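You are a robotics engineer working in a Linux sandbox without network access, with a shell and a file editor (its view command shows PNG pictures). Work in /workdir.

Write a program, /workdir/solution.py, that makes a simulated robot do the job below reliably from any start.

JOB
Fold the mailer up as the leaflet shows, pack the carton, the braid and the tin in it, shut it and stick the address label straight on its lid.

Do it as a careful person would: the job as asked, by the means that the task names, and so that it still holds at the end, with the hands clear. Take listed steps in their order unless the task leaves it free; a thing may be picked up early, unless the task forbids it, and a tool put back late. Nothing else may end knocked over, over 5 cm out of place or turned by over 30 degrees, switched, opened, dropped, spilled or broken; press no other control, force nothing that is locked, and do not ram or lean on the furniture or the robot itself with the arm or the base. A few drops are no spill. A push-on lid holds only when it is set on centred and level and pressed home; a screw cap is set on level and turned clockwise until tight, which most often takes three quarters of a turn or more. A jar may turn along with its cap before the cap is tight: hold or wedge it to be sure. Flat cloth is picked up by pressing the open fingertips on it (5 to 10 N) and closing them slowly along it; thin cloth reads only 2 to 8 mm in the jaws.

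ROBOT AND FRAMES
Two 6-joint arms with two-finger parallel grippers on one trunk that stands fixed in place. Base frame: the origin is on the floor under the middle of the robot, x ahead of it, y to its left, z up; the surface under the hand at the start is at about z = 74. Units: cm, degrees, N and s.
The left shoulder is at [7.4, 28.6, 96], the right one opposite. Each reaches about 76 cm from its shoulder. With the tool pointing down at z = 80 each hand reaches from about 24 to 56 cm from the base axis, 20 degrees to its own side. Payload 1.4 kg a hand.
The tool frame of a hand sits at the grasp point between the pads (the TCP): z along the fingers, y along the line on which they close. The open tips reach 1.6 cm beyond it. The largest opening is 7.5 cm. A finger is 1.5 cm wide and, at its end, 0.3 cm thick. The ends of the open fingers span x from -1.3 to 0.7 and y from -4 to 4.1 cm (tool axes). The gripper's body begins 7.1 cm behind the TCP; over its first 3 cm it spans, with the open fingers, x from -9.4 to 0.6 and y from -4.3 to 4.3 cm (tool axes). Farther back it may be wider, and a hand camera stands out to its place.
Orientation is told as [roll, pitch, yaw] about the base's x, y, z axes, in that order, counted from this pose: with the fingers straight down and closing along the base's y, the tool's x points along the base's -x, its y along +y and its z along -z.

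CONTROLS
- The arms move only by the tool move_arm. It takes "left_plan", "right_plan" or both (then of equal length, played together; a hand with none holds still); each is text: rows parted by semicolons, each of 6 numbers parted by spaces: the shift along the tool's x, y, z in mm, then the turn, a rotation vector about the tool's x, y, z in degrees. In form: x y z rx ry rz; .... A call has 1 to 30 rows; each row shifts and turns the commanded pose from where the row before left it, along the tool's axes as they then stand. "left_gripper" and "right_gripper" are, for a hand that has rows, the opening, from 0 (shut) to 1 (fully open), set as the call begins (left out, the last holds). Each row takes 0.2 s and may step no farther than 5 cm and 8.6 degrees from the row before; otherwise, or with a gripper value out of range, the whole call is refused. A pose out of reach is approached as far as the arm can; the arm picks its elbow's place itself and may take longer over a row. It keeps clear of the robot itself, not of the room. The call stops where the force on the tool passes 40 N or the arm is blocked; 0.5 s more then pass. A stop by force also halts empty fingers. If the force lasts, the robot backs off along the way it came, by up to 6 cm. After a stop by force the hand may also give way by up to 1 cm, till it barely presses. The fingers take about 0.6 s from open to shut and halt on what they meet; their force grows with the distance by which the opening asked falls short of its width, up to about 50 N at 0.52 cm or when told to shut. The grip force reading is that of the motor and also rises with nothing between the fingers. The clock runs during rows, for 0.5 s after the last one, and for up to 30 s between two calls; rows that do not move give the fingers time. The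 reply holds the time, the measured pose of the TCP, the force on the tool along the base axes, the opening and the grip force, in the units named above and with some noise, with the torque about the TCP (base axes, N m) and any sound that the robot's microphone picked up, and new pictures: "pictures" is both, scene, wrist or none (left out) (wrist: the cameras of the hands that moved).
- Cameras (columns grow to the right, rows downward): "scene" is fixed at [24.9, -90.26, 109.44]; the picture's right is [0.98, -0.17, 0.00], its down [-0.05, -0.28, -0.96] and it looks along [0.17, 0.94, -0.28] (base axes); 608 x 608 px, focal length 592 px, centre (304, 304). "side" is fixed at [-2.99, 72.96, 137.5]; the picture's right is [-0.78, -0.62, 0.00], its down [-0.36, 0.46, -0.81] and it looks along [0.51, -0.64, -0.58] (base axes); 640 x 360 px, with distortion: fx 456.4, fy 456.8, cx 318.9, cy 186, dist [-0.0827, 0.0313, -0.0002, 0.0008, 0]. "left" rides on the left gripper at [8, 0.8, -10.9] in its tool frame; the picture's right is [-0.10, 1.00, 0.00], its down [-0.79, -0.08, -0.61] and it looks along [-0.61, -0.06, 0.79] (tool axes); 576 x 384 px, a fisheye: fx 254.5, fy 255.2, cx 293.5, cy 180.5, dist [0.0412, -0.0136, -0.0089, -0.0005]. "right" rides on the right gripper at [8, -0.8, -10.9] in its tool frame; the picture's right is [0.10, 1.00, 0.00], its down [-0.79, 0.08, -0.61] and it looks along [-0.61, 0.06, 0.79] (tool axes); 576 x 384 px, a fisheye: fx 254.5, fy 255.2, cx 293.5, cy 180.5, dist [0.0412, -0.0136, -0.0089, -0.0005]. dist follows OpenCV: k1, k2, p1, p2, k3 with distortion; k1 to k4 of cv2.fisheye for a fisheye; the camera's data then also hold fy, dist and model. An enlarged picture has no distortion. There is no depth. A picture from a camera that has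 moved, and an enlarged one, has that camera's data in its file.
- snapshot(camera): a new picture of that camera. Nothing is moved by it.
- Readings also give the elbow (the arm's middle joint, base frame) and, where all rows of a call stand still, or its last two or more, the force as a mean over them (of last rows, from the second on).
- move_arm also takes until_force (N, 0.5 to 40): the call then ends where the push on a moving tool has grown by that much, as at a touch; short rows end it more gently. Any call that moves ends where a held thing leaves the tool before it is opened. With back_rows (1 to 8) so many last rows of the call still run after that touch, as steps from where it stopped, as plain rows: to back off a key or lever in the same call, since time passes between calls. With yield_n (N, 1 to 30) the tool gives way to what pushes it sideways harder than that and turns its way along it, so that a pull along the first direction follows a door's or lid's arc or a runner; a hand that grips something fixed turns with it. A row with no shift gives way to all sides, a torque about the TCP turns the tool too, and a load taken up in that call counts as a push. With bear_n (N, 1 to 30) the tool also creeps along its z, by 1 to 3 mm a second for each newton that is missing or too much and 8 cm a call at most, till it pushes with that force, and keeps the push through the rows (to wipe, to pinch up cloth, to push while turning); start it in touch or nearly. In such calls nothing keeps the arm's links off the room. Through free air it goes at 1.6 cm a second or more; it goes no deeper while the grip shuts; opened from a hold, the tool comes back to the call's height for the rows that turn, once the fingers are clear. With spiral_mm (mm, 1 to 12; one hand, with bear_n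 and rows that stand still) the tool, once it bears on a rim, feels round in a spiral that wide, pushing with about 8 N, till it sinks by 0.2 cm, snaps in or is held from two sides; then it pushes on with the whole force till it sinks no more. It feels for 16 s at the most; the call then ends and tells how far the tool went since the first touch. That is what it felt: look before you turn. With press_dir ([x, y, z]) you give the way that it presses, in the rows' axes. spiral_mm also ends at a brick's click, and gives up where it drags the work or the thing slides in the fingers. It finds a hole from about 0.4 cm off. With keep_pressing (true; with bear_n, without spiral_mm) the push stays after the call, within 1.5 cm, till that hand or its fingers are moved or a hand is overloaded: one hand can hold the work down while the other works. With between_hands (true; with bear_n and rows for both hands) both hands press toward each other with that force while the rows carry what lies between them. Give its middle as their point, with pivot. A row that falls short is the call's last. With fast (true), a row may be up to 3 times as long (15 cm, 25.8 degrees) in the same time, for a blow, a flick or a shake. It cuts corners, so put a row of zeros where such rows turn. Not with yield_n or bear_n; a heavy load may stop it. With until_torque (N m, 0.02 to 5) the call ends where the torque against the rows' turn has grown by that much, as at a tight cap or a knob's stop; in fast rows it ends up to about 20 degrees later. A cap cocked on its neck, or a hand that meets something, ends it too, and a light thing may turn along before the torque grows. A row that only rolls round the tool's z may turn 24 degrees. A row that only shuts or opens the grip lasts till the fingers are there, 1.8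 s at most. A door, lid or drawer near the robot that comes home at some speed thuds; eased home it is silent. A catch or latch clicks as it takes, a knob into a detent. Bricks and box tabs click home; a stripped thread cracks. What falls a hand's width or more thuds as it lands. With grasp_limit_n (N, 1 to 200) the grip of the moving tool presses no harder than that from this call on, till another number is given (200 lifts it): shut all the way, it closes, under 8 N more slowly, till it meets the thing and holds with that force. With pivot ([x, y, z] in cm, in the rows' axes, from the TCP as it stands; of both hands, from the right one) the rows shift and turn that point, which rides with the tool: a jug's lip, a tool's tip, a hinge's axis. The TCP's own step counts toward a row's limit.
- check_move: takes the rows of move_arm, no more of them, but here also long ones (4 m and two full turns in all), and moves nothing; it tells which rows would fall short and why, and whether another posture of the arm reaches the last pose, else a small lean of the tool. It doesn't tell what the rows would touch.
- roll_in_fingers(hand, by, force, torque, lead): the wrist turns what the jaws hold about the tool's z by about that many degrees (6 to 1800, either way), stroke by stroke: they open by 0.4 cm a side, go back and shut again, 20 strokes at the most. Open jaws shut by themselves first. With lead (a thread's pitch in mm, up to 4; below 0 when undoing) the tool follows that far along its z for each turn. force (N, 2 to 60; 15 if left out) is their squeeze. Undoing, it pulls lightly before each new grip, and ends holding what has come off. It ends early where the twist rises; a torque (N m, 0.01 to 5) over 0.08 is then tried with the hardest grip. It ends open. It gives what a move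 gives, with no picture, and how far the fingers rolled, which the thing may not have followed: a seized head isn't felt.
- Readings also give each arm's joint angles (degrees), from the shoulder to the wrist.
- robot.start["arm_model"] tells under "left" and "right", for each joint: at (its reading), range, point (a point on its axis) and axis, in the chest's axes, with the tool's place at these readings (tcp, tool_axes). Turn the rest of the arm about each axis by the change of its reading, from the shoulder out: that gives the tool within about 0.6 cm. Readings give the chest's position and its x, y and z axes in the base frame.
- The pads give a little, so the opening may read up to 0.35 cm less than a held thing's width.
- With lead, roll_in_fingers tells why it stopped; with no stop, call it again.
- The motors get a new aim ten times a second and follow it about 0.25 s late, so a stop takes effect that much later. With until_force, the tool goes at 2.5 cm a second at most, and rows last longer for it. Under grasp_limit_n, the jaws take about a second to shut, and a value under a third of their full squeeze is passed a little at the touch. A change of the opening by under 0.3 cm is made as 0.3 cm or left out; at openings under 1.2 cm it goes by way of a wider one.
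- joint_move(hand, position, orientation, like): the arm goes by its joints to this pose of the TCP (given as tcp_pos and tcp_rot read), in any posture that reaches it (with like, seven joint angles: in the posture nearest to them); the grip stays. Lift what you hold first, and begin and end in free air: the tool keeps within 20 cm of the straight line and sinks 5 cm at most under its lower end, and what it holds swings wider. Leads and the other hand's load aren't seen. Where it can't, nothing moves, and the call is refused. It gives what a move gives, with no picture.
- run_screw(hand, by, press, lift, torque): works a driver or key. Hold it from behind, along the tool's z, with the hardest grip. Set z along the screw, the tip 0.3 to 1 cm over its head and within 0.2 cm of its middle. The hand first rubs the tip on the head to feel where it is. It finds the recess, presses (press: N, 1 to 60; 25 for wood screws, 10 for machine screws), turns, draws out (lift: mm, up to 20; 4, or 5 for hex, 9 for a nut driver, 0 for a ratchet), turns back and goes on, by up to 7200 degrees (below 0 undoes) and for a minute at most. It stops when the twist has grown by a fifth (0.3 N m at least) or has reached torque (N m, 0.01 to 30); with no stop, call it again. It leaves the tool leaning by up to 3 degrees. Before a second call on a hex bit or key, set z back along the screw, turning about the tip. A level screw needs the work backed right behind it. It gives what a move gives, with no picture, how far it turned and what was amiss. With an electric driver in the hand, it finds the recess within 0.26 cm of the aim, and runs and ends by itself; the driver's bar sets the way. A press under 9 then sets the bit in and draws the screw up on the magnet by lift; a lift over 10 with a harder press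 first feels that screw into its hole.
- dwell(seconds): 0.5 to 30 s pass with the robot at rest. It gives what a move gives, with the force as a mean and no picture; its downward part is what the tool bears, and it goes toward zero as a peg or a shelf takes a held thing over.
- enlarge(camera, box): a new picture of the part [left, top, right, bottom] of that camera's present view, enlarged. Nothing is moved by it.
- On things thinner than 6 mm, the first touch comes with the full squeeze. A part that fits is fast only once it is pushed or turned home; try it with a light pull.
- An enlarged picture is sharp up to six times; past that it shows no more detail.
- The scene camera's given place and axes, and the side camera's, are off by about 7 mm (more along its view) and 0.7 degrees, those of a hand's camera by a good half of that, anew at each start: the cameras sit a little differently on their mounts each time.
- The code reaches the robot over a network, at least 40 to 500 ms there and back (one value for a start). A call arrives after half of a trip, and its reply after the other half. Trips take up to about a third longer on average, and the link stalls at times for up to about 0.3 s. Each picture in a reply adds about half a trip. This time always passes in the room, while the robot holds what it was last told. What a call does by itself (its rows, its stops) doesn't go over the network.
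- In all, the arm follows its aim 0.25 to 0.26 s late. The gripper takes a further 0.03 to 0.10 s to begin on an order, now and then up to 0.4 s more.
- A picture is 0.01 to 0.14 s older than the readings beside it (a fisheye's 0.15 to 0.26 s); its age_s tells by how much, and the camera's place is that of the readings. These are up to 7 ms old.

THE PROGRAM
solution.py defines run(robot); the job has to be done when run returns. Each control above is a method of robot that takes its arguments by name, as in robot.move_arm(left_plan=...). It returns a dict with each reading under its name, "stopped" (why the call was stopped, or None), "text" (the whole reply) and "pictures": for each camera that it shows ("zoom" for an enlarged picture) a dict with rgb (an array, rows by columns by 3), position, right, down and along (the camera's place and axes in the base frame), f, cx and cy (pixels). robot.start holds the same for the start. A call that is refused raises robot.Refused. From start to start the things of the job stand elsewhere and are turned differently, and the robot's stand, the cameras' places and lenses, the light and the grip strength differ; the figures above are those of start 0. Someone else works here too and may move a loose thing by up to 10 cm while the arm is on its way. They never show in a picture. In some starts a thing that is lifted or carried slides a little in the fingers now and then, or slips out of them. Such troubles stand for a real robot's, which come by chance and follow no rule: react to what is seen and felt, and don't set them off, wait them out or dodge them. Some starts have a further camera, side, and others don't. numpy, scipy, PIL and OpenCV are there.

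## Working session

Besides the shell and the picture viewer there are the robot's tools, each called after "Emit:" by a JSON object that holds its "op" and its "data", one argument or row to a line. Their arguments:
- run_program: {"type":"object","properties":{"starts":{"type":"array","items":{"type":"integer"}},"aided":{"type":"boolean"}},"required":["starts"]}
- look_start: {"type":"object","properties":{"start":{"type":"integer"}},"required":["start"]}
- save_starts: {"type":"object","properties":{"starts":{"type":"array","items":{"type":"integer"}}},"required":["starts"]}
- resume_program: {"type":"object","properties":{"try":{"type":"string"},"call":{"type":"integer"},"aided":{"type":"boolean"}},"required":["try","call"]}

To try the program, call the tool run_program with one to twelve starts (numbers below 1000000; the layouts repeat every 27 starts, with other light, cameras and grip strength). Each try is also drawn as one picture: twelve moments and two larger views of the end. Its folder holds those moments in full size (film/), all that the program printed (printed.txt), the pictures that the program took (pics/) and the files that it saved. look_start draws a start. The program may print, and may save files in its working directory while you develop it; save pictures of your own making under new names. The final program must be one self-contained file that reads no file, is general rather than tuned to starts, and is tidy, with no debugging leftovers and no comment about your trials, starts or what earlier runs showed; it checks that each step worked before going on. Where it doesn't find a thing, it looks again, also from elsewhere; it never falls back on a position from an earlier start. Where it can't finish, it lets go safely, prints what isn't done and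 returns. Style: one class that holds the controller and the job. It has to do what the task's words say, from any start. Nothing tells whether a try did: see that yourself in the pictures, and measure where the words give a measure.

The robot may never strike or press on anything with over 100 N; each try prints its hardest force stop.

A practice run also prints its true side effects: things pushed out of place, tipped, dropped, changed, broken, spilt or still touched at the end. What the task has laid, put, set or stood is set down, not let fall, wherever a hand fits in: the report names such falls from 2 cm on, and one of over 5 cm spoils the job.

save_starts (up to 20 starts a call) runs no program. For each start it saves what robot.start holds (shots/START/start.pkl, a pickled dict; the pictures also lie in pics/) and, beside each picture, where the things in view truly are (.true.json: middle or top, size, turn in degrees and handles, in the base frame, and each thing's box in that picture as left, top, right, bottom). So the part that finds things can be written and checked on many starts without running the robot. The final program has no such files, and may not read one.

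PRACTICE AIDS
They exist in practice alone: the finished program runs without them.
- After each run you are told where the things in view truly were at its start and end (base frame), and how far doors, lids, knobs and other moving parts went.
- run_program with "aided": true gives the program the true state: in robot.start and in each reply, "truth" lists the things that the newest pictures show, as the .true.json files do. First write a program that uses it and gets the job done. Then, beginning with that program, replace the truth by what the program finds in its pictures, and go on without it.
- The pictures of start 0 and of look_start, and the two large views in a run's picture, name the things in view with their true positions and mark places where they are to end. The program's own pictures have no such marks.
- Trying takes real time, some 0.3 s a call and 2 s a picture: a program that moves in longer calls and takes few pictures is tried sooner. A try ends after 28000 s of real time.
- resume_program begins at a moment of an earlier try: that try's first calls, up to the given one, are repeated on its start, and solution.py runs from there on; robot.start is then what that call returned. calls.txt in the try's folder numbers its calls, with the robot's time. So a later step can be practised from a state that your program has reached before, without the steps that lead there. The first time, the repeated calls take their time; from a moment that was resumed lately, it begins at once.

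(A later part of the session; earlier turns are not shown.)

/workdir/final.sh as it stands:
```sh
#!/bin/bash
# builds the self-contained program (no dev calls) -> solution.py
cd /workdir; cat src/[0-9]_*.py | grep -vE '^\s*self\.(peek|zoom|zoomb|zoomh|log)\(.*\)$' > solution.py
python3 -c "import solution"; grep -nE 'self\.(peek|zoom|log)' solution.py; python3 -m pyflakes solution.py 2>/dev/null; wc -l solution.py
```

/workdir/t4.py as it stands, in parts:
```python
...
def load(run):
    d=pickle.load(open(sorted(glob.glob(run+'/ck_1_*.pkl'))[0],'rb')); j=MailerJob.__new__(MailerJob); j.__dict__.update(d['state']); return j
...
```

```bash
cd /workdir && cat > solution.py <<'E'
def run(robot):
    print(robot.start['text'][:1800])
    for t in robot.start.get('truth', [])[:3]:
        print(str(t)[:200])
E
cat src/0_head.py | sed -n 1,140p
```

```text
"""Folds a roll-end mailer, packs three things in it, shuts it and labels it.

Units are cm, degrees and N. Most poses are given in the mailer's frame: u to the right along
its length, v toward the lid, z up from the table.
"""
import re
from contextlib import contextmanager, suppress

import cv2
import numpy as np
from scipy import ndimage
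from scipy.optimize import least_squares
from scipy.spatial.transform import Rotation

HANDS = ('left', 'right')
SIDE = {'left': -1, 'right': 1}
OTHER = {'left': 'right', 'right': 'left'}
U, V, Z = np.eye(3)
TABLE = 74.0
CARD = 0.3

# The arms: the joints that move, their stiffness (N m/rad), and what is expected of their errors
# (six joint offsets, the camera mount's shift and turn, the sag of four joints, a shift of the whole).
# The fingertips are truest in the home posture, straight ahead of the shoulder.
JOINTS = [0, 1, 3, 4, 5, 6]
STIFFNESS = np.array([200, 250, 200, 18, 14, 12.])
USUAL_ERRORS = np.r_[np.zeros(12), .05, .18, .42, .45, 0, 0, .3]
ERROR_SPREAD = np.r_[.5, .5, .5, 2.6, 2, 2.3, [.35] * 6, .02, .04, .1, .1, 3, 3, 3]
HOME_SPREAD = .25
OPENING = 7.5
BOTH_OPEN, BOTH_SHUT = dict.fromkeys(HANDS, OPENING), dict.fromkeys(HANDS, 0)
TIP = 1.6
# Balls (tool x, y, z and radius) that stand for the hand behind its fingers, and the robot's own beam.
HAND_BALLS = np.array([(8.5, 0, -12, 2.4), (-4.4, 0, -12, 3), (-4.4, 0, -17, 3.2)]
                      + [(x, y, -7.5, 1.6) for x in (-8.4, -.3) for y in (-3.2, 3.2)])
BEAM = np.array([0, 0, 85.75]), np.array([15.5, 60, 3.75])
# Edges of an open finger as its camera sees them: two ends, the way out, points along it.
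FINGER_EDGES = [((-1.01, 3.75, 1), (-3.2, 3.75, -2.2), (0, -1, 0), 10),
                ((.7, 4, 1.2), (.7, 4.375, -.9), (0, 1, 0), 7),
                ((.7, 4.648, -1.8), (.7, 5.77, -4.5), (0, 1, 0), 7),
                ((.7, 3.85, 1.33), (.7, 3.95, 1.33), (0, 0, 1), 3)]

# The mailer's creases and its height when folded.
WALL, EAR, OUTER, LID, WING, TUCK = 5.15, 9.0, 9.33, 12.41, 8.19, 22.33
HEIGHT = 7.46
# Blocks (middle and half size) that stand for the open box: its body, its lid with the wings, and the tuck.
OPEN_BOX = np.array([[(0, 0, 3.8), (9.5, 5.3, 3.8)], [(0, 5.2, 12), (14.5, .3, 4.5)], [(0, 5.2, 20), (8, .3, 4)]])

# The label's size, how far from its end it is pinched and its place on the lid; the height at which
# the feeder holds it out, by how much, and the feeder's corners (u + iv) in the label's frame.
LABEL = np.array([6, 8.5])
LABEL_GRIP = 1.3
LABEL_AT = 2.1
FEEDER, OVERHANG = 7.5, 2.5
FEEDER_CORNERS = np.array([-6 - 1.85j, 6 - 1.85j, 6 + 9.95j, -6 + 9.95j])

# The goods: the coloured part's width, its length on top and the length that shows at its foot;
# mixes of red, green and blue that are high on it, and how high at least.
GOODS = {'carton': (np.array([4.8, 7.5, 7.5]), [(-1, 2, -1)], .085),
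         'braid': (np.array([4.8, 6.2, 4.2]), [(1, 0, -1), (0, 2, -2)], .1),
         'tin': (np.array([5.1, 5.1, 5.1]), [(1, -2, 1)], .12)}
LENGTH = {'carton': 7.5, 'braid': 8.5, 'tin': 5.1}
THICK = 1.6
TRAY = .4


def cutting_pattern():
    """Each panel's parent, a point on its crease, the crease's axis and its outline when flat."""
    def whole(half):
        return half + [(-u, v) for u, v in half[::-1]]

    ear = [(9, 5.45), (13.4, 5.45), (13.65, 5.7), (13.65, 10.7), (11, 12.15), (9, 12.2)]
    panels = {
        'base': (None, (0, 0), U, whole([(9.33, -5.15), (9.33, 5.15)])),
        'front': ('base', (0, -WALL), -U, whole([(9, -5.15), (9, -12.4), (1.1, -12.4), (.95, -11.85),
                                                 (.4, -11.42)])),
        'back': ('base', (0, WALL), U, whole([(9, 5.15), (9, 12.41)])),
        'lid': ('back', (0, LID), U, whole([(8.19, 12.41), (8.19, 22.33)])),
        'tuck': ('lid', (0, TUCK), U, whole([(7.7, 22.33), (7.7, 27), (7.45, 28), (6.7, 28.75), (5.7, 29)]))}
    for hand, g in SIDE.items():
        for name, parent, crease, outline in (
                ('front ear', 'front', EAR, [(u, -v) for u, v in ear]),
                ('back ear', 'back', EAR, ear),
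                ('outer', 'base', OUTER, [(9.33, -5.3), (16.64, -5.3), (16.64, 5.3), (9.33, 5.3)]),
                ('top', f'{hand} outer', 16.64, [(16.64, -4.9), (17.3, -4.9), (17.3, 4.9), (16.64, 4.9)]),
                ('inner', f'{hand} top', 17.3, [(17.3, -4.9), (24.3, -4.65), (24.3, -.9), (24.6, -.8),
                                                (24.6, .8), (24.3, .9), (24.3, 4.65), (17.3, 4.9)]),
                ('wing', 'lid', WING, [(8.19, 12.6), (9.6, 12.85), (11, 13.5), (12.7, 14.9), (14.45, 16.8),
                                       (14.45, 19.5), (8.19, 21.5)])):
            panels[f'{hand} {name}'] = (parent, (g * crease, 0), -g * V, [(g * u, v) for u, v in outline])
    return panels


PANELS = cutting_pattern()


# ---------------------------------------------------------------- geometry

def unit(a):
    a = np.asarray(a, float)
    return a / np.linalg.norm(a, axis=-1, keepdims=True)


def spin(vector):
    """The rotation matrix of a rotation vector in degrees."""
    return cv2.Rodrigues(np.radians(np.asarray(vector, float)))[0]


def spin_of(matrix):
    return Rotation.from_matrix(matrix).as_rotvec(degrees=True)


def cos(angle):
    return np.cos(np.radians(angle))


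def sin(angle):
    return np.sin(np.radians(angle))


def grid(*values):
    """All combinations of these values, one in each row."""
    return np.stack(np.meshgrid(*values), -1).reshape(-1, len(values))


def frame_of(place):
    """Origin and axes of a frame that lies on the table at (x, y, yaw)."""
    return np.array([place[0], place[1], TABLE]), spin(Z * place[2])


def pose(point, axes, part=(0, 0, TIP), push=(0, 0, 0)):
    """The TCP's place, axes and wrench that put a part of the tool at a point, pushing there."""
    arm = axes @ np.asarray(part, float)
    return np.asarray(point, float) - arm, axes, np.r_[push, np.cross(arm, push)]


def across(hand, tilt=0, pitch=0):
    """Tool axes with the jaws closing along u, the wrist leaning to its own side and to the robot."""
    return spin(V * SIDE[hand] * tilt) @ spin(U * pitch) @ np.array([[0, -1, 0], [-1, 0, 0], [0, 0, -1.]])
```

Emit:
{"op": "resume_program", "data": {
  "try": "133_start1063",
  "call": 182,
  "aided": true
}}

```text
start 1063: the program ran to its end; ended at 373 s after 0 calls; force stops 0; side effects: none; picture: runs/134_start1063/film.png
truly, at the start (base frame, cm): mailer middle [45.7, 12.0, 74.1], turned -77.0 degrees; carton middle [45.9, -23.8, 75.2], turned -96.0 degrees; mailer inside top [46.1, 12.1, 74.3], turned -77.0 degrees; braid middle [54.0, -25.1, 75.2], turned -103.0 degrees; tin middle [62.2, -26.5, 75.2], turned -91.0 degrees; address label middle [49.6, 46.2, 81.5], turned -121.0 degrees; mailer front wall middle [37.2, 10.0, 74.1], turned to 0.0 degrees (shut 90.0, open 0.0); mailer left front ear middle [34.7, 21.0, 74.1], turned to -0.0 degrees (shut 90.0, open 0.0); mailer right front ear middle [39.9, -0.9, 74.1], turned to -0.0 degrees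 (shut 90.0, open 0.0); mailer left outer wall middle [42.7, 24.7, 74.1], turned to -0.0 degrees (shut 90.0, open 0.0); mailer left wall top middle [41.8, 28.5, 74.1], turned to 0.0 degrees (shut 90.0, open 0.0); mailer right outer wall middle [48.7, -0.6, 74.1], turned to -0.0 degrees (shut 90.0, open 0.0); mailer back wall middle [54.3, 14.0, 74.1], turned to -0.0 degrees (shut 90.0, open 0.0); mailer left inner wall middle [40.9, 32.3, 74.1], turned to 0.0 degrees (shut 90.0, open 0.0); mailer right wall top middle [49.6, -4.5, 74.1], turned to 0.0 degrees (shut 90.0, open 0.0); mailer left back ear middle [51.6, 25.0, 74.1], turned to 0.0 degrees (shut 90.0, open 0.0)
truly, at the end (base frame, cm): mailer middle [39.4, 0.8, 74.1], turned -91.0 degrees; carton middle [45.9, -23.8, 75.2], turned -96.0 degrees; mailer inside top [39.8, 0.8, 74.3], turned -91.0 degrees; braid middle [54.0, -25.1, 75.2], turned -103.0 degrees; tin middle [62.2, -26.5, 75.2], turned -91.0 degrees; address label middle [49.6, 46.2, 81.5], turned -121.0 degrees; mailer right outer wall middle [39.3, -8.6, 77.8], turned to 89.6 degrees (shut 90.0, open 0.0); mailer right inner wall middle [39.3, -7.9, 77.9], turned to 86.3 degrees (shut 90.0, open 0.0); mailer right front ear middle [36.3, -8.2, 77.7], turned to 89.4 degrees (shut 90.0, open 0.0); mailer right wall top middle [39.3, -8.2, 81.4], turned to 93.1 degrees (shut 90.0, open 0.0); mailer right back ear middle [42.3, -8.3, 77.7], turned to 89.4 degrees (shut 90.0, open 0.0); mailer front wall middle [34.2, 0.8, 77.8], turned to 88.6 degrees (shut 90.0, open 0.0); mailer right lid wing middle [44.8, -10.2, 86.3], turned to 0.4 degrees (shut 90.0, open 0.0); mailer back wall middle [44.7, 0.7, 77.8], turned to 88.0 degrees (shut 90.0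, open 0.0); mailer left lid wing middle [45.1, 11.6, 86.3], turned to 0.1 degrees (shut 90.0, open 0.0); mailer lid middle [45.0, 0.7, 86.4], turned to -0.3 degrees (shut 90.0, open 0.0)
truly, parts that move: mailer front wall turns from 90 (shut) to 0 (open) degrees: 0 at the start, -0.1 to 151.1 on the way, 88.6 at the end; mailer left front ear turns from 90 (shut) to 0 (open) degrees: -0 at the start, -44.3 to 172 on the way, 96.9 at the end; mailer right front ear turns from 90 (shut) to 0 (open) degrees: -0 at the start, -44.3 to 172 on the way, 89.4 at the end; mailer left outer wall turns from 90 (shut) to 0 (open) degrees: -0 at the start, -0 to 7.4 on the way, 0.4 at the end; mailer left wall top turns from 90 (shut) to 0 (open) degrees: 0 at the start, 0 to 0 on the way, 0 at the end; mailer right outer wall turns from 90 (shut) to 0 (open) degrees: -0 at the start, -0 to 90.4 on the way, 89.6 at the end; mailer back wall turns from 90 (shut) to 0 (open) degrees: -0 at the start, -0.1 to 88.8 on the way, 88 at the end; mailer left inner wall turns from 90 (shut) to 0 (open) degrees: 0 at the start, 0 to 0 on the way, 0 at the end
t: 373.1
left_tcp_pos: [34.86, 13.12, 92.13]
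left_tcp_rot: [-2.3, -13.8, -0.7]
left_force: [-2.2, 1.6, -1.2]
left_torque: [-0.02, 0.01, -0.01]
left_finger_gap: 3.01
left_grasp_force: 0.0
left_joint angles: [29.0, 10.9, 0.0, 105.2, 50.5, 94.5, 27.6]
left_elbow: [12.1, 26.58, 121.89]
right_tcp_pos: [38.33, -7.06, 79.52]
right_tcp_rot: [9.2, -36.0, -8.0]
right_force: [0.7, 1.7, 0.8]
right_torque: [-0.01, 0.04, -0.01]
right_finger_gap: 2.98
right_grasp_force: 0.2
right_joint angles: [39.2, 23.3, 0.0, 127.9, -3.9, 108.5, 38.8]
right_elbow: [15.7, -22.1, 120.19]
right hand out of reach, approached as far as the arm can: row 1 (row 1: the arm can't take that pose from this posture; short by 0.0 cm and 3.0 degrees)
right joints allow a turn about the tool's z of: [80.0, -160.0]
chest position: [0.01, -0.01, 96.0]
chest axes: [[1.0, 0.0, 0.0], [0.0, 1.0, 0.0], [0.0, 0.0, 1.0]]
{'name': 'mailer', 'centre': [39.4, 0.8, 74.1], 'size': [18.6, 10.3, 0.3], 'yaw': -91.0, 'tilt': 0, 'foot_top_z': [74.0, 74.3]}
{'name': 'carton', 'centre': [45.9, -23.8, 75.2], 'size': [7.5, 4.8, 1.6], 'yaw': -96.0, 'tilt': 0, 'foot_top_z': [74.4, 76.0]}
{'name': 'mailer inside', 'top': [39.8, 0.8, 74.3], 'size': [14.2, 7.6], 'yaw': -91.0}
```

```bash
cd /workdir && ./final.sh
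```

```text
1907 solution.py
```

```bash
cd /workdir && python3 - <<'E'
import pickle,glob
f=sorted(glob.glob('shots/*/start.pkl'))[0]
s=pickle.load(open(f,'rb'))
print(s['arm_model']['right']['range'], s['arm_model']['right']['at'])
E
sed -n 140,215p src/0_head.py; cat devh.py | head -120; cat b.sh; cat stages1.txt
```

```text
[[-148.0, 173.0], [-88.0, 118.0], [0.0, 0.0], [2.0, 175.0], [-88.0, 88.0], [2.0, 178.0], [-118.0, 118.0]] [15.47, 19.88, 0.0, 86.34, 73.39, 89.74, 15.18]


def along(hand, tilt=0, pitch=0):
    """The same with the jaws closing along v and the camera on the hand's own side."""
    g = SIDE[hand]
    return spin(U * pitch) @ spin(V * g * tilt) @ np.diag([g, -g, -1.])


def edgewise(turn, tilt, side):
    """Tool axes with one jaw over the other, pointing along v but turned aside and tilted down."""
    return spin(-U * tilt) @ spin(Z * turn) @ np.array([side * U, -side * Z, V]).T


def tip_for(pitch):
    """The corner of the shut fingertips that is lowest when the hand is pitched back."""
    return np.array([.7 * np.clip(pitch / 5, 0, 1), 0, TIP])


def arc(crease, out, upright, gap, corner=0):
    """Gives poses in which the outer finger's pad works on a flap, at an angle and a radius from its crease.

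    The flap lies along `out`; `upright` are the tool's axes with the jaws closing that way.
    """
    crease, out = np.asarray(crease, float), np.asarray(out, float)

    def at(angle, radius, tilt, inward=0, onward=0, down=0, up=0, gap=gap):
        ray, ahead = out * cos(angle) + Z * sin(angle), Z * cos(angle) - out * sin(angle)
        return pose(crease + radius * ray + up * Z, spin(np.cross(Z, out) * tilt) @ upright,
                    (corner, np.sign(upright[:, 1] @ out) * gap / 2, TIP), onward * ahead - inward * ray - down * Z)
    return at


def lifted(target, shift):
    return target[0] + shift, target[1], np.zeros(6)


def raised_to(target, height):
    """A pose of the base frame, lifted if need be to this height over the table."""
    return lifted(target, Z * max(0, TABLE + height - target[0][2]))


def panel_frames(angles):
    """Rotation and shift of every panel from where it lies flat, given the creases' angles."""
    frames = {None: (np.eye(3), Z * CARD / 2)}
    for name, (parent, crease, axis, _) in PANELS.items():
        fold, crease = spin(axis * angles.get(name, 0)), np.r_[crease, 0]
        turn, shift = frames[parent]
        frames[name] = turn @ fold, shift + turn @ (crease - fold @ crease)
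    return frames


def rim(outline, step=.5):
    """Points round an outline, each with a second one ahead of it and a third outside it."""
    corners = np.c_[outline, np.zeros(len(outline))]
    sense = np.sign(np.cross(corners, np.roll(corners, -1, 0))[:, 2].sum())
    points = []
    for a, b in zip(corners, np.roll(corners, -1, 0)):
        count, ahead = max(1, int(np.linalg.norm(b - a) / step)), unit(b - a) * .05
        for p in a + np.outer((np.arange(count) + .5) / count, b - a):
            points.append((p, p + ahead, p + sense * np.cross(ahead, Z)))
    return np.array(points)


RIMS = {name: rim(panel[3]) for name, panel in PANELS.items()}
BLANK = np.concatenate(list(RIMS.values()))[::4, 0, :2] @ [1, 1j]


def mailer_rims(place, angles):
    origin, axes = frame_of(place)
    frames = panel_frames(angles)
    return {name: (points @ frames[name][0].T + frames[name][1]) @ axes.T + origin
            for name, points in RIMS.items()}


# ---------------------------------------------------------------- pictures



# ======== dev harness
import pickle, glob, time, traceback
np.set_printoptions(precision=2, suppress=True, linewidth=200)
class Spy:
    def __init__(s, robot): s.r = robot; s.calls = 0; s.start = robot.start; s.Refused = robot.Refused; s.f = open('log.txt', 'w'); s.truth = {}
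    def log(s, *a): print(*a, file=s.f, flush=True)
    def __getattr__(s, k):
        def call(**kw):
            r = getattr(s.r, k)(**kw); s.calls += 1; s.last = r
            if k in ('snapshot', 'enlarge', 'dwell') and (r.get('heard') or 'click' in r.get('text', '')): s.log('   HEARD in', k, s.calls, r.get('heard'), r.get('text')[:200])
            if k in ('snapshot', 'enlarge') and r.get('truth'):
                T = {t['name']: t for t in r['truth']}; s.truth.update(T)
                s.log('   T', s.calls, ' '.join(''.join(w[0] for w in k[7:].replace('wing', 'Wing').split()) + '=%.1f' % t['now'] for k, t in sorted(T.items()) if abs(t.get('now', 0)) > .5), [T['mailer'][k] for k in ('centre', 'yaw', 'tilt')] if 'mailer' in T else '')
            return r
        return call
class Dev(MailerJob):
    def log(self, *a): self.robot.log(*a)
    def drive(self, ways, *a, **k):
        try: super().drive(ways, *a, **k)
        finally:
            for h in ways:
                p, R, _ = self.to_mailer(self.where(h)); pa, Ra, _ = self.to_mailer(ways[h][-1]); r = self.reply
                self.log(self.robot.calls, h[0], 't', r['t'], 'aim', pa + 1.6 * Ra[:, 2], 'err', p - pa, 'rot', np.round(spin_of(R @ Ra.T), 1), 'F', np.round(np.array(r[h + '_force']) @ frame_of(self.place)[1]), 'g', r[h + '_finger_gap'], r[h + '_grasp_force'], (r['stopped'] or '')[:60], r.get('heard', ''),
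                         *[l[:400] + str(r[h + '_joint angles']) for l in r['text'].split('\n') if 'short' in l])
    def calibrate(self, s):
        e, p, m = super().calibrate(s); self.log('== cal', len(s[-1]['views']), round(m, 2), e['left'], e['right'], p); return e, p, m
    def view(self, hand):
        v = super().view(hand); self.keep(v); return v
    def keep(self, v):
        self.robot.kept = self.robot.__dict__.get('kept', []) + [dict({k: x for k, x in v.items() if k not in ('light', 'brown', 'rgb')}, rgb=self.robot.last['pictures'][v['hand']]['rgb'], place=self.place.copy(), angles=dict(self.angles), truth=self.robot.last.get('truth'), call=self.robot.calls)]
    def locate(self, views, creases=(), *a, **k):
        sh = super().locate(views, creases, *a, **k); self.log('== loc 0', self.place, {n: round(float(self.angles[n])) for n in creases}); return sh
    def press(self, hand, at, f, *a):
        c = self.robot.calls; up = super().press(hand, at, f, *a); self.log('== press', hand[0], f, 'up %.2f felt %.0f in %d' % (up[0], self.reply[hand + '_force'][2], self.robot.calls - c)); return up
    def free_place(self, o, *a):
        g = super().free_place(o, *a); self.log('== goal', g, self.crowding(g[None], o)); return g
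    def zoom(self, pt=(0, 0, 5), half=16, cam='scene'):
        c = self.scene; o, B = frame_of(self.place); q = np.array([c['right'], c['down'], c['along']]) @ (o + B @ pt - c['position'])
        x, y = q[:2] / q[2] * c['f'] + [c['cx'], c['cy']]; w = half * c['f'] / q[2]; x = np.clip(x, w, 608 - w); y = np.clip(y, w, 608 - w)
        self.robot.enlarge(camera=cam, box=[int(x - w), int(y - w), int(x + w), int(y + w)])
    def peek(self, hand='left'): self.robot.snapshot(camera=hand)
def stages(robot, names):
    t0 = time.time(); spy = Spy(robot); k0 = 0
    if robot.start['t'] > .5:
        files = sorted(glob.glob('/workdir/runs/*/ck_*.pkl'))[::-1]
        key = '_%.1f_%.0f.pkl' % (robot.start['t'], 0)
        cand = [(abs(float(f.split('_')[-2]) - robot.start['t']), i, f) for i, f in enumerate(files)]
        for _, _, f in sorted(cand):
            d = pickle.load(open(f, 'rb'))
            if np.allclose(d['pos'], robot.start['left_tcp_pos'] + robot.start['right_tcp_pos'], atol=.3): break
        job = Dev.__new__(Dev); job.__dict__.update(MailerJob(spy).__dict__ if 'arm_model' in robot.start else {'carrying': None}); job.__dict__.update(d['state']); job.robot, job.reply = spy, robot.start; spy.calls, k0 = d['calls'], d['k']
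    else:
        job = Dev(spy); job.scene = {k: v for k, v in robot.start['pictures']['scene'].items() if k != 'rgb'}
    try:
        for k, name in enumerate(names):
            if k < k0: continue
            spy.log('==', name, 'from call', spy.calls, 'real %.0f' % (time.time() - t0))
            exec(name if '(' in name else 'job.' + name + '()', dict(globals(), job=job))
            job.reply = spy.dwell(seconds=.5)
            state = {k: v for k, v in job.__dict__.items() if k not in ('robot', 'reply')}
            pickle.dump(dict(pos=job.reply['left_tcp_pos'] + job.reply['right_tcp_pos'], state=state, calls=spy.calls, k=k + 1), open('ck_%d_%.1f_0.pkl' % (k, job.reply['t']), 'wb'))
    except Exception as e:
        spy.log('ERR', repr(e), *[f'{f.name}:{f.lineno}' for f in traceback.extract_tb(e.__traceback__)[2:]]); job.zoom(half=22)
    spy.log('== end at call', spy.calls, 'real %.0f' % (time.time() - t0)); pickle.dump(spy.__dict__.get('kept', []), open('kept.pkl', 'wb'))
def zoomh(job, hand, pt, half=4):
    v = job.corrected(job.raw_view(hand)); o, B = frame_of(job.place); P = o + B @ np.array(pt, float)
    x, y = project(v, P[None])[0]; w = half * v['f'] / np.linalg.norm(P - v['position']); x = np.clip(x, w, 576 - w); y = np.clip(y, w, 384 - w)
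    job.robot.enlarge(camera=hand, box=[int(x - w), int(y - w), int(x + w), int(y + w)])
Dev.zoomh = zoomh
#!/bin/bash
# ./b.sh "stage; stage(args)"  -> dev solution.py
cd /workdir; cat src/[0-8]_*.py devh.py exp.py > solution.py
python3 - "$1" >> solution.py <<'P'
import sys
print('def run(robot): stages(robot,%r)'%[('job.'+s.strip() if '(' in s else s.strip()) for s in sys.argv[1].split(';')])
P
python3 -c "import solution"
look_around; square_up; crease_back_ear('right'); crease_back_ear('left'); stand_front_wall; crease_front_ear('left'); crease_front_ear('right'); raise_back_wall; roll_side('right'); lock_side('right'); change_hands; roll_side('left'); lock_side('left'); pack; make_room_for_lid; crease_wings; fold_tuck; shut_lid; stick_label
```

```bash
cd /workdir && grep -n "short" runs/*/log.txt | cut -c1-260 | tail -40
```

```text
runs/016_start7/log.txt:17:12 r t 18.0 aim [ 4.56 -8.    2.96] err [-0.38  0.1  -0.33] rot [0.6 0.3 0.2] F [ 3.  3. 10.] g 3.48  ["left hand out of reach, approached as far as the arm can: row 15 (row 15: the arm would meet the robot's body; short by 1.1 cm an
runs/016_start7/log.txt:53:42 l t 54.4 aim [-9.   -4.04  9.42] err [-0.77  3.6  -6.04] rot [-3.6  1.7 -1.2] F [ 1.  2. -2.] g 3.0  ["left hand out of reach, approached as far as the arm can: row 1 (row 1: the arm would meet the robot's body; short by 1.4 cm an
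runs/018_start7/log.txt:63:52 l t 77.1 aim [-9.   -4.04  9.42] err [-0.26  1.76 -2.48] rot [-1.6  0.5 -0.7] F [ 3.  2. -2.] g 3.0  leftrm can: row 3 (row 3: the arm would meet the robot's body; short by 2.7 cm and 2
runs/021_start7/log.txt:3:19 l t 31.1 aim [-3.18 -7.5   1.85] err [-0.31 -0.12 -0.26] rot [-0.3  0.1 -0. ] F [-4.  1. 23.] g 0.0  leftrm can: row 8 (row 8: the arm would meet the robot's body; short by 0.4 cm and 1
runs/028_start7/log.txt:4:62 l t 156.5 aim [2.3 1.5 3.1] err [ 0.05 -0.22  7.87] rot [ 0.  -0.6  0.3] F [-3. -6. -2.] g 0.0  leftrm can: row 14 (row 14: the arm would meet the other arm; short by 2.7 cm and 0.
runs/047_start2/log.txt:30:ERR Trouble('a move was cut short: stopped in row 6 (left hand): the force on the tool passed its limit at 40 N (the readings are from after the stop); the commanded pose is now the measured one') stand_front_wall:826 bite:786 work:5
runs/048_start2/log.txt:46:ERR Trouble('a move was cut short: stopped in row 23 (right hand): the force on the tool passed its limit at 45 N (the readings are from after the stop); the commanded pose is now the measured one') stand_front_wall:838 work:560 move
runs/050_start2/log.txt:36:ERR Trouble('a move was cut short: stopped in row 3 (left hand): the force on the tool passed its limit at 52 N (the readings are from after the stop); the commanded pose is now the measured one') crease_front_ear:869 move:536 drive:
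runs/052_start2/log.txt:71:ERR Trouble('a move was cut short: stopped in row 4 (right hand): the held thing left the tool; the commanded pose is now the measured one') roll_side:940 go:539 move:536 drive:972 drive:528
runs/067_start2/log.txt:16:276 l t 563.9 aim [ 2.6  -0.6  14.61] err [-5.92 -1.27  0.48] rot [-1.8  0.2 -0.9] F [-7. -1.  0.] g 0.03 58.0   leftrm can: row 4 (row 4: the arm would meet the other arm; short by 2.9 cm and 0.0 
runs/067_start2/log.txt:17:ERR Trouble('a move was cut short: out of reach') x5:1304 go:612 move:599 drive:1224 drive:575
runs/072_start3/log.txt:106:75 r t 130.9 aim [5.39 1.56 4.94] err [ -0.88 -12.73  -2.12] rot [-13.3  -0.1  -0.3] F [-2.  2. -2.] g 4.48 0.2   righarm can: row 4 (row 4: the arm would meet the robot's body; short by 0.8 cm and 
runs/072_start3/log.txt:107:75 l t 130.9 aim [-4.   2.5  0.2] err [-0.16 -0.08 -0.2 ] rot [-0.1  0.1  0.3] F [-0.  3. 20.] g 0.0 43.5   righarm can: row 4 (row 4: the arm would meet the robot's body; short by 0.8 cm and 
runs/072_start3/log.txt:108:ERR Trouble('a move was cut short: out of reach') stand_front_wall:1055 work:755 move:721 drive:1686 drive:698
runs/072_start8/log.txt:212:ERR Trouble('a move was cut short: stopped in row 1 (right hand): the force on the tool passed its limit at 40 N (the readings are from after the stop); the commanded pose is now the measured one') lock_side:1203 seat_tab:1188 go:73
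runs/077_start27/log.txt:280:180 r t 314.9 aim [9.2  1.76 2.16] err [-0.52  0.1   0.24] rot [0.2 1.8 1.3] F [-0. -1.  1.] g 1.97 0.2   righarm can: row 1 (row 1: the arm can't take that pose from this posture; short by 
runs/077_start85/log.txt:250:166 r t 298.2 aim [9.2  1.76 2.3 ] err [-0.42  0.09  0.18] rot [1.1 1.  0.8] F [ 2. -1.  0.] g 2.01 0.0   righarm can: row 1 (row 1: the arm can't take that pose from this posture; short by 
runs/077_start85/log.txt:271:185 r t 328.2 aim [9.2  1.76 2.09] err [-0.09  0.21  0.35] rot [1.4 1.5 0.4] F [1. 0. 1.] g 2.01 0.0   righarm can: row 1 (row 1: the arm can't take that pose from this posture; short by 
runs/084_start130/log.txt:252:199 l t 377.3 aim [-7.   0.4  1.6] err [-0.04 -0.09  0.8 ] rot [-0.4 -0.  -0.2] F [-2. -1.  2.] g 5.42 0.1   left hand out of reach, approached as far as the arm can: row 7 (row 7: the arm would meet the other arm; short by 0.7 cm
runs/084_start130/log.txt:262:207 l t 392.4 aim [-7.   0.4  1.6] err [-0.01 -0.14  0.82] rot [-0.3  0.   0.4] F [-3. -1.  1.] g 5.36 0.0   left hand out of reach, approached as far as the arm can: row 7 (row 7: the arm would meet the other arm; short by 0.6 cm
runs/084_start130/log.txt:346:295 l t 543.1 aim [-7.   0.4  1.6] err [ 0.14 -0.    0.87] rot [-0.2 -0.5  0. ] F [-1. -0.  1.] g 5.39 0.1   left hand out of reach, approached as far as the arm can: row 7 (row 7: the arm would meet the other arm; short by 0.6 cm
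runs/087_start130/log.txt:429:362 l t 698.7 aim [ 2.6  -5.94 15.61] err [-0.12  0.61 -4.64] rot [-0.5  0.1 -0.1] F [ 1.  1. -2.] g 1.02 0.1   left hand out of reach, approached as far as the arm can: row 2 (row 2: the arm would meet the other arm; short by 0.9
runs/087_start130/log.txt:430:ERR Blocked('a move was cut short: out of reach') stick_label:1727 lay_label:1706 go:773 move:760 drive:1804 drive:734
runs/087_start141/log.txt:423:362 l t 663.1 aim [ 2.6  -6.12 15.61] err [ 0.1   0.13 -1.4 ] rot [-0.6  0.1 -0.3] F [-3.  1. -3.] g 1.03 0.0   left hand out of reach, approached as far as the arm can: row 4 (row 4: the arm would meet the other arm; short by 1.3
runs/087_start141/log.txt:424:ERR Blocked('a move was cut short: out of reach') stick_label:1727 lay_label:1706 go:773 move:760 drive:1804 drive:734
runs/087_start227/log.txt:451:372 l t 685.9 aim [ 2.6  -6.1  15.61] err [-0.01  0.1  -1.59] rot [-0.5  0.2 -0.3] F [-1.  0. -2.] g 0.91 0.1   left hand out of reach, approached as far as the arm can: row 4 (row 4: the arm would meet the other arm; short by 1.5
runs/087_start227/log.txt:452:ERR Blocked('a move was cut short: out of reach') stick_label:1727 lay_label:1706 go:773 move:760 drive:1804 drive:734
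runs/087_start283/log.txt:285:225 l t 406.4 aim [-8.8  -0.    7.14] err [-0.15 -0.14  0.08] rot [0.3 0.4 0.3] F [ 1. -3. 20.] g 0.0 0.0   left hand out of reach, approached as far as the arm can: row 5 (row 5: the arm would meet the other arm; short by 0.5 cm 
runs/087_start95/log.txt:441:369 l t 810.1 aim [ 2.6  -6.27 15.61] err [ 0.13  0.24 -2.1 ] rot [-0.2  0.1 -0.3] F [ 1.  0. -1.] g 1.02 0.0   left hand out of reach, approached as far as the arm can: row 4 (row 4: the arm would meet the other arm; short by 1.9 
runs/087_start95/log.txt:442:ERR Blocked('a move was cut short: out of reach') stick_label:1727 lay_label:1706 go:773 move:760 drive:1804 drive:734
runs/089_start366/log.txt:390:326 r t 615.2 aim [-2.8 -0.1  9.2] err [ 0.88 -1.44  1.2 ] rot [-0.9 -0.2  0.6] F [ 8. -4. -1.] g 5.04 6.6   right hand out of reach, approached as far as the arm can: row 9 (row 9: the arm would meet the other arm; short by 0.9 c
runs/089_start366/log.txt:392:ERR Blocked('a move was cut short: out of reach') pack:1500 pack_good:1486 set_good_down:1458 go:774 move:761 drive:1813 drive:735
runs/092_start578/log.txt:168:ERR Blocked('a move was cut short: stopped in row 9 (right hand): the force on the tool passed its limit at 44 N (the readings are from after the stop); the commanded pose is now the measured one') stand_front_wall:1155 work:823 m
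runs/092_start582/log.txt:153:ERR Blocked('a move was cut short: stopped in row 8 (right hand): the force on the tool passed its limit at 40 N (the readings are from after the stop); the commanded pose is now the measured one') stand_front_wall:1155 work:823 m
runs/092_start589/log.txt:153:ERR Blocked('a move was cut short: stopped in row 8 (right hand): the force on the tool passed its limit at 52 N (the readings are from after the stop); the commanded pose is now the measured one') stand_front_wall:1155 work:823 m
runs/116_start1045/log.txt:375:259 l t 414.5 aim [-9.6   1.76  2.29] err [0.77 0.04 0.12] rot [ 0.  -2.4 -0.9] F [0. 0. 0.] g 2.42 0.0   left hand out of reach, approached as far as the arm can: row 1 (row 1: the arm can't take that pose from this posture; sho
runs/116_start1045/log.txt:397:278 l t 442.7 aim [-9.6   1.76  2.23] err [0.29 0.21 0.28] rot [ 0.8 -1.2 -0.4] F [-1. -0.  0.] g 2.41 0.2   left hand out of reach, approached as far as the arm can: row 1 (row 1: the arm can't take that pose from this posture; 
runs/116_start1045/log.txt:420:298 l t 473.2 aim [-9.6   1.76  2.36] err [0.03 0.11 0.01] rot [ 0.8 -0.7  0.3] F [-0.  0.  0.] g 2.38 0.0   left hand out of reach, approached as far as the arm can: row 1 (row 1: the arm can't take that pose from this posture; 
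runs/116_start1046/log.txt:279:ERR Blocked('a move was cut short: stopped in row 6 (right hand): the force on the tool passed its limit at 42 N (the readings are from after the stop); the commanded pose is now the measured one') roll_side:1350 move:799 drive:1
runs/128_start1057/log.txt:1:left hand would fall short: row 20, 21, 22, 23, 24, 25, 26, 27, 28, 29 (row 20: the arm would meet the other arm; short by 0.4 cm and 0.0 degrees; no clear posture reaches the last pose from here; it does with the tool turned by [-
```

```bash
cd /workdir && ls runs/133_start1064/pics/*.png | sed 's/.*\///' | tr '\n' ' ' | tail -c 900; echo; cat mont.py; sed -n 215,230p runs/133_start1064/calls.txt | tr '\n' ';'; grep -n "def find_good" -A62 src/0_head.py
```

```text
t.png 046_left.png 047_right.png 049_left.png 050_right.png 053_left.png 054_right.png 056_left.png 057_right.png 060_left.png 061_right.png 086_left.png 087_right.png 110_left.png 111_right.png 141_left.png 142_right.png 157_left.png 158_right.png 171_left.png 172_right.png 180_right.png 188_left.png 196_right.png 206_right.png 234_left.png 238_left.png 250_left.png 273_left.png 274_right.png 276_right.png 278_right.png 280_right.png 286_left.png 287_right.png 294_right.png 298_right.png 300_right.png 302_right.png 307_right.png 310_right.png 312_right.png 317_right.png 319_right.png 321_right.png 323_right.png 326_right.png 328_right.png 330_right.png 332_right.png 334_right.png 336_right.png 338_right.png 340_right.png 342_right.png 344_right.png 346_right.png 349_right.png 351_right.png 353_right.png 355_right.png 357_right.png 359_right.png 361_right.png 363_right.png 365_right.png 
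import sys,cv2,numpy as np,glob
run=sys.argv[1]; names=sys.argv[2:]
ims=[]
for n in names:
    f=glob.glob(f'runs/{run}/pics/{n}*.png')[0]; im=cv2.imread(f); im=(255*(im/255.)**.75).astype(np.uint8)
    im=cv2.resize(im,(504,336)); cv2.putText(im,f.split('/')[-1],(5,18),0,.6,(0,255,255),2); ims.append(im)
while len(ims)%3: ims.append(ims[0]*0)
cv2.imwrite('v/m.png',np.vstack([np.hstack(ims[i:i+3]) for i in range(0,len(ims),3)]))
215 360.0 s move_arm;216 360.9 s move_arm;217 362.9 s move_arm;218 364.0 s move_arm;219 365.8 s move_arm;220 367.4 s move_arm;221 368.3 s move_arm;222 369.1 s move_arm;223 371.2 s move_arm;224 374.8 s move_arm;225 375.8 s move_arm;226 376.5 s move_arm;227 377.3 s move_arm;228 379.0 s move_arm;229 384.0 s move_arm;230 385.0 s move_arm;549:def find_good(view, evidence, name, floor=TRAY, near=False):
550-    """Place and height of one of the goods, and the share of it that shows its colour.
551-
552-    The height is the given one unless the thing is near enough for its size to tell.
553-    """
554-    def score(place, floor):
555-        glare = evidence[good_cover(view, name, place, floor, False)].clip(-1, 0).sum()
556-        return evidence[good_cover(view, name, place, floor)].sum() - .6 * glare
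557-
558-    def raised(x):
559-        return place + x[:3] + x[3] * np.r_[sight[:2] / sight[2], 0], floor + x[3]
560-
561-    origin, step, turn = np.array([14, -72]), .4, 0 if name == 'tin' else 5
562-    top = np.nan_to_num(top_view(view, evidence, origin, (160, 260), step, floor + THICK * .7), nan=-1)
563-    rough = best_place(top, origin, step, GOODS[name][0], range(-180, 0, 10) if turn else [0])[0]
564-    place = max((first + climb(lambda x: score(first + x, floor), [.4, .4, turn])
565-                 for first in (rough, rough + 18 * turn * Z)), key=lambda place: score(place, floor))
566-    inner, outer = (good_cover(view, name, place, floor, True, more) for more in (0, 1.5))
567-    share = (evidence[inner].clip(0).sum() - evidence[outer & ~inner].clip(0).sum()) / max(inner.sum(), 50)
568-    if near:
569-        sight = np.r_[place[:2], TABLE + floor + THICK * .7] - view['position']
570-        change = climb(lambda x: score(*raised(x)), [.3, .3, .6 * turn, .4])
571-        place, floor = raised(np.r_[change[:3], np.clip(change[3] + .15, -.8, .4)])
572-    return place, floor, share
```

```bash
cd /workdir && python3 mont.py 133_start1064 276 294 298 300 302 307 310 312 317
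```

```text
(no output)
```

View /workdir/v/m.png

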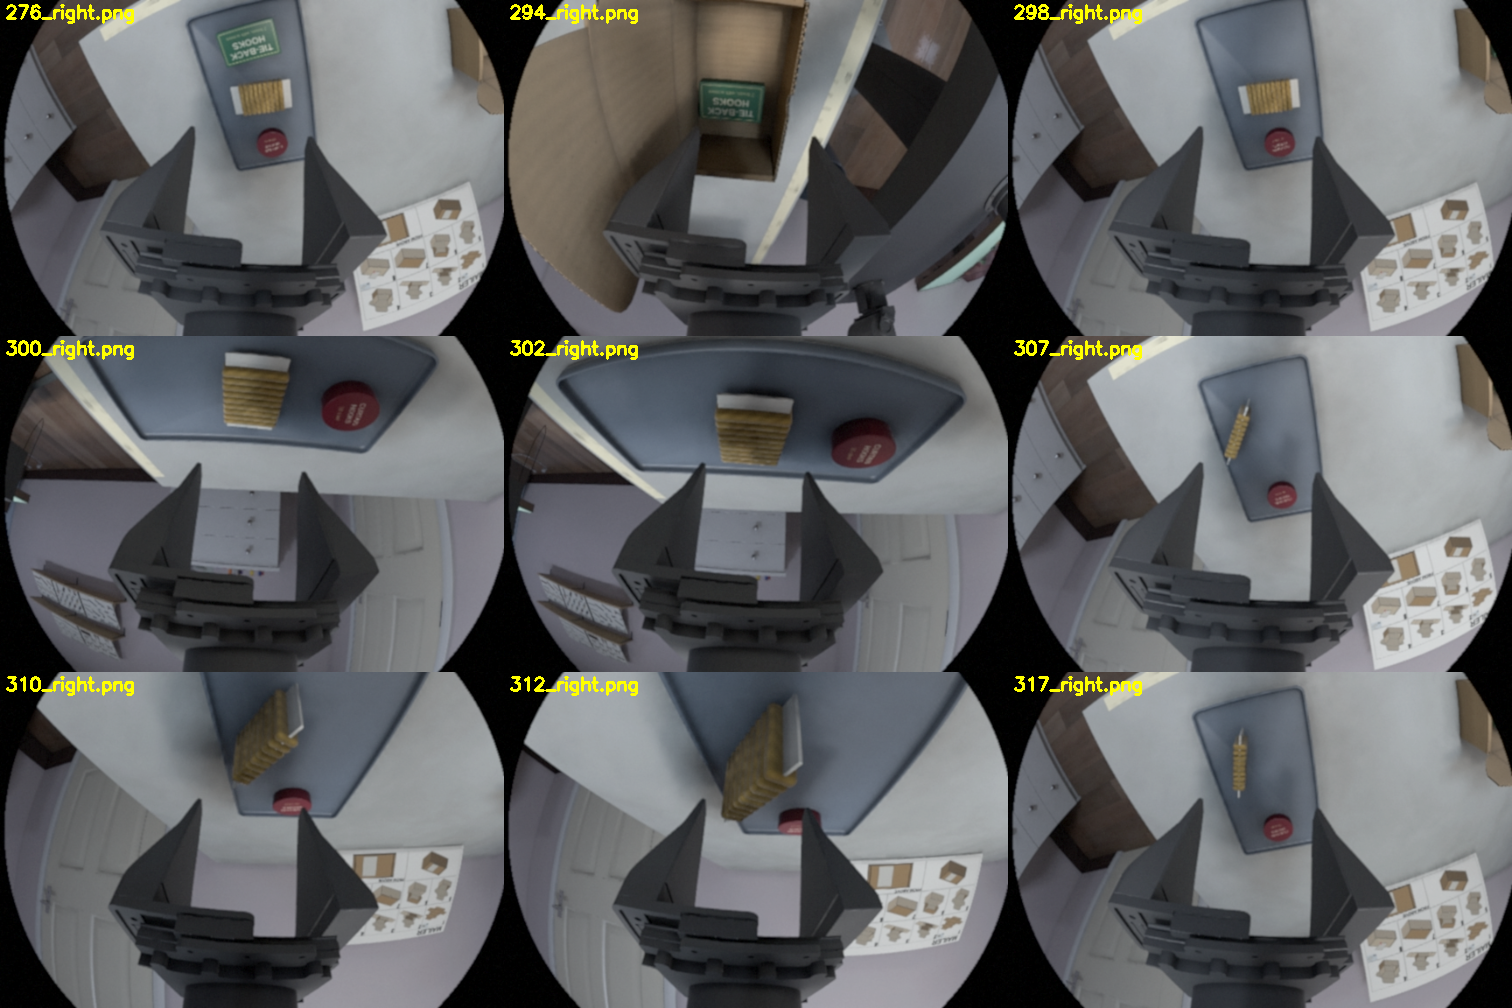

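```bash
cd /workdir && cat > solution.py <<'E'
def run(robot):
    s = robot.start
    print({k: s[k] for k in s if k in ('t', 'right_tcp_pos', 'right_tcp_rot', 'right_force', 'right_finger_gap', 'right_grasp_force', 'stopped', 'heard')})
    r = robot.snapshot(camera='right')
    robot.enlarge(camera='scene', box=[220, 330, 460, 570])
    for t in r.get('truth', []):
        if t['name'] in ('braid', 'order tray', 'tin'): print(str(t)[:200])
E
```

```text
(no output)
```

Emit:
{"op": "resume_program", "data": {
  "try": "133_start1064",
  "call": 263,
  "aided": true
}}

```text
start 1064: the program ran to its end; ended at 442 s after 2 calls; force stops 0; side effects: parcel braid is still touched; picture: runs/135_start1064/film.png
truly, at the start (base frame, cm): mailer middle [42.0, -1.5, 74.1], turned -145.0 degrees; carton middle [36.0, -42.5, 75.2], turned -90.0 degrees; mailer inside top [42.2, -1.8, 74.3], turned -145.0 degrees; braid middle [44.2, -43.0, 75.2], turned -97.0 degrees; tin middle [52.5, -43.5, 75.2], turned -85.0 degrees; address label middle [48.8, 30.5, 81.5], turned -83.0 degrees; label feeder middle [52.8, 31.0, 77.7], turned -83.0 degrees; order tray middle [44.2, -43.0, 74.6], turned -93.0 degrees; mailer left front ear middle [46.2, 12.1, 74.1], turned to -0.0 degrees (shut 90.0, open 0.0); mailer front wall middle [36.9, 5.7, 74.1], turned to 0.0 degrees (shut 90.0, open 0.0)
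truly, at the end (base frame, cm): mailer middle [38.7, 0.4, 74.1], turned -82.0 degrees; carton middle [39.0, 3.4, 75.1], turned 8.0 degrees; mailer inside top [39.1, 0.5, 74.3], turned -82.0 degrees; braid middle [38.8, -44.6, 75.2], turned -97.0 degrees; tin middle [52.5, -43.5, 75.2], turned -85.0 degrees; address label middle [48.8, 30.5, 81.5], turned -83.0 degrees; order tray middle [44.2, -43.0, 74.6], turned -93.0 degrees; mailer left lid wing middle [42.6, 11.9, 86.3], turned to 0.3 degrees (shut 90.0, open 0.0); mailer left wall top middle [37.6, 9.4, 81.4], turned to 94.3 degrees (shut 90.0, open 0.0); mailer left front ear middle [34.7, 9.0, 77.7], turned to 89.5 degrees (shut 90.0, open 0.0); mailer left outer wall middle [37.5, 9.7, 77.8], turned to 89.6 degrees (shut 90.0, open 0.0); mailer left inner wall middle [37.6, 9.0, 77.8], turned to 85.1 degrees (shut 90.0, open 0.0); mailer left back ear middle [40.5, 9.8, 77.7], turned to 89.5 degrees (shut 90.0, open 0.0); label feeder middle [52.8, 31.0, 77.7], turned -83.0 degrees; mailer tuck flap middle [44.1, 1.2, 94.7], turned to 0.0 degrees (shut 90.0, open 0.0); mailer lid middle [44.0, 1.1, 86.4], turned to 0.1 degrees (shut 90.0, open 0.0)
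truly, parts that move: mailer left front ear turns from 90 (shut) to 0 (open) degrees: -0 at the start, -27.9 to 172 on the way, 89.5 at the end; mailer front wall turns from 90 (shut) to 0 (open) degrees: 0 at the start, 0 to 146.7 on the way, 89.1 at the end; mailer right lid wing turns from 90 (shut) to 0 (open) degrees: 0 at the start, 0 to 0.1 on the way, 0.1 at the end; mailer right back ear turns from 90 (shut) to 0 (open) degrees: 0 at the start, 0 to 172 on the way, 89.4 at the end; mailer right wall top turns from 90 (shut) to 0 (open) degrees: -0 at the start, -0 to 90.8 on the way, 89.6 at the end; mailer right inner wall turns from 90 (shut) to 0 (open) degrees: -0 at the start, -0 to 109.9 on the way, 89.8 at the end; mailer right outer wall turns from 90 (shut) to 0 (open) degrees: -0 at the start, -0.1 to 90.5 on the way, 89.6 at the end; mailer lid turns from 90 (shut) to 0 (open) degrees: -0 at the start, -0 to 0.1 on the way, 0.1 at the end
{'stopped': None, 't': 441.5, 'right_tcp_pos': [43.75, -42.5, 77.01], 'right_tcp_rot': [-2.7, -33.6, -93.8], 'right_force': [1.0, 7.7, 27.8], 'right_finger_gap': 6.58, 'right_grasp_force': 0.0}
{'name': 'braid', 'centre': [38.8, -44.6, 75.2], 'size': [8.5, 4.8, 1.6], 'yaw': -97.0, 'tilt': 0, 'foot_top_z': [74.3, 76.0]}
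{'name': 'tin', 'centre': [52.5, -43.5, 75.2], 'size': [5.1, 5.1, 1.6], 'yaw': -85.0, 'tilt': 0, 'foot_top_z': [74.4, 76.0]}
{'name': 'order tray', 'centre': [44.2, -43.0, 74.6], 'size': [15.0, 27.0, 1.2], 'yaw': -93.0, 'tilt': 0, 'foot_top_z': [74.0, 75.2]}
```

Emit:
{"op": "resume_program", "data": {
  "try": "133_start1064",
  "call": 264,
  "aided": true
}}

```text
start 1064: the program ran to its end; ended at 449 s after 2 calls; force stops 0; side effects: parcel tray is still touched; parcel braid is still touched; picture: runs/136_start1064/film.png
truly, at the start (base frame, cm): mailer middle [42.0, -1.5, 74.1], turned -145.0 degrees; carton middle [36.0, -42.5, 75.2], turned -90.0 degrees; mailer inside top [42.2, -1.8, 74.3], turned -145.0 degrees; braid middle [44.2, -43.0, 75.2], turned -97.0 degrees; tin middle [52.5, -43.5, 75.2], turned -85.0 degrees; address label middle [48.8, 30.5, 81.5], turned -83.0 degrees; label feeder middle [52.8, 31.0, 77.7], turned -83.0 degrees; order tray middle [44.2, -43.0, 74.6], turned -93.0 degrees; mailer left front ear middle [46.2, 12.1, 74.1], turned to -0.0 degrees (shut 90.0, open 0.0); mailer front wall middle [36.9, 5.7, 74.1], turned to 0.0 degrees (shut 90.0, open 0.0)
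truly, at the end (base frame, cm): mailer middle [38.7, 0.4, 74.1], turned -82.0 degrees; carton middle [39.0, 3.4, 75.1], turned 8.0 degrees; mailer inside top [39.1, 0.5, 74.3], turned -82.0 degrees; braid middle [42.0, -46.0, 76.9], turned -93.0 degrees; tin middle [52.6, -43.7, 75.2], turned -85.0 degrees; address label middle [48.8, 30.5, 81.5], turned -83.0 degrees; order tray middle [44.3, -43.2, 74.6], turned -93.0 degrees; mailer left lid wing middle [42.6, 11.9, 86.3], turned to 0.3 degrees (shut 90.0, open 0.0); mailer left wall top middle [37.6, 9.4, 81.4], turned to 94.3 degrees (shut 90.0, open 0.0); mailer left outer wall middle [37.5, 9.7, 77.8], turned to 89.6 degrees (shut 90.0, open 0.0); mailer left inner wall middle [37.6, 9.0, 77.8], turned to 85.1 degrees (shut 90.0, open 0.0); label feeder middle [52.8, 31.0, 77.7], turned -83.0 degrees; mailer tuck flap middle [44.1, 1.2, 94.7], turned to 0.0 degrees (shut 90.0, open 0.0); mailer lid middle [44.0, 1.1, 86.4], turned to 0.1 degrees (shut 90.0, open 0.0); mailer front wall middle [33.6, -0.2, 77.8], turned to 89.1 degrees (shut 90.0, open 0.0); mailer back wall middle [43.9, 1.1, 77.8], turned to 89.1 degrees (shut 90.0, open 0.0)
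truly, parts that move: mailer left front ear turns from 90 (shut) to 0 (open) degrees: -0 at the start, -0 to -0 on the way, -0 at the end; mailer front wall turns from 90 (shut) to 0 (open) degrees: 0 at the start, 0 to 89.1 on the way, 89.1 at the end; mailer left lid wing turns from 90 (shut) to 0 (open) degrees: 0.3 at the start, 0.3 to 0.3 on the way, 0.3 at the end; mailer left wall top turns from 90 (shut) to 0 (open) degrees: 94.3 at the start, 94.3 to 94.3 on the way, 94.3 at the end; mailer left outer wall turns from 90 (shut) to 0 (open) degrees: 89.6 at the start, 89.6 to 89.6 on the way, 89.6 at the end; mailer left inner wall turns from 90 (shut) to 0 (open) degrees: 85.1 at the start, 85.1 to 85.1 on the way, 85.1 at the end; mailer tuck flap turns from 90 (shut) to 0 (open) degrees: 0 at the start, 0 to 0 on the way, 0 at the end; mailer lid turns from 90 (shut) to 0 (open) degrees: 0.1 at the start, 0.1 to 0.1 on the way, 0.1 at the end
{'stopped': None, 't': 448.4, 'right_tcp_pos': [43.79, -42.72, 75.99], 'right_tcp_rot': [-2.2, -33.7, -94.7], 'right_force': [-1.2, 0.7, 4.1], 'right_finger_gap': 0.0, 'right_grasp_force': 10.5}
{'name': 'braid', 'centre': [42.0, -46.0, 76.9], 'size': [8.5, 4.8, 1.6], 'yaw': -93.0, 'tilt': 85, 'foot_top_z': [74.4, 79.3]}
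{'name': 'tin', 'centre': [52.6, -43.7, 75.2], 'size': [5.1, 5.1, 1.6], 'yaw': -85.0, 'tilt': 0, 'foot_top_z': [74.4, 76.0]}
{'name': 'order tray', 'centre': [44.3, -43.2, 74.6], 'size': [15.0, 27.0, 1.2], 'yaw': -93.0, 'tilt': 0, 'foot_top_z': [74.0, 75.2]}
```

```bash
cd /workdir && ./final.sh; ls runs | tail -3; ls runs/135*/pics runs/136*/pics
```

```text
1907 solution.py
134_start1063
135_start1064
136_start1064
runs/135_start1064/pics:
305_right.json
305_right.png
306_zoom.json
306_zoom.png

runs/136_start1064/pics:
307_right.json
307_right.png
308_zoom.json
308_zoom.png
```

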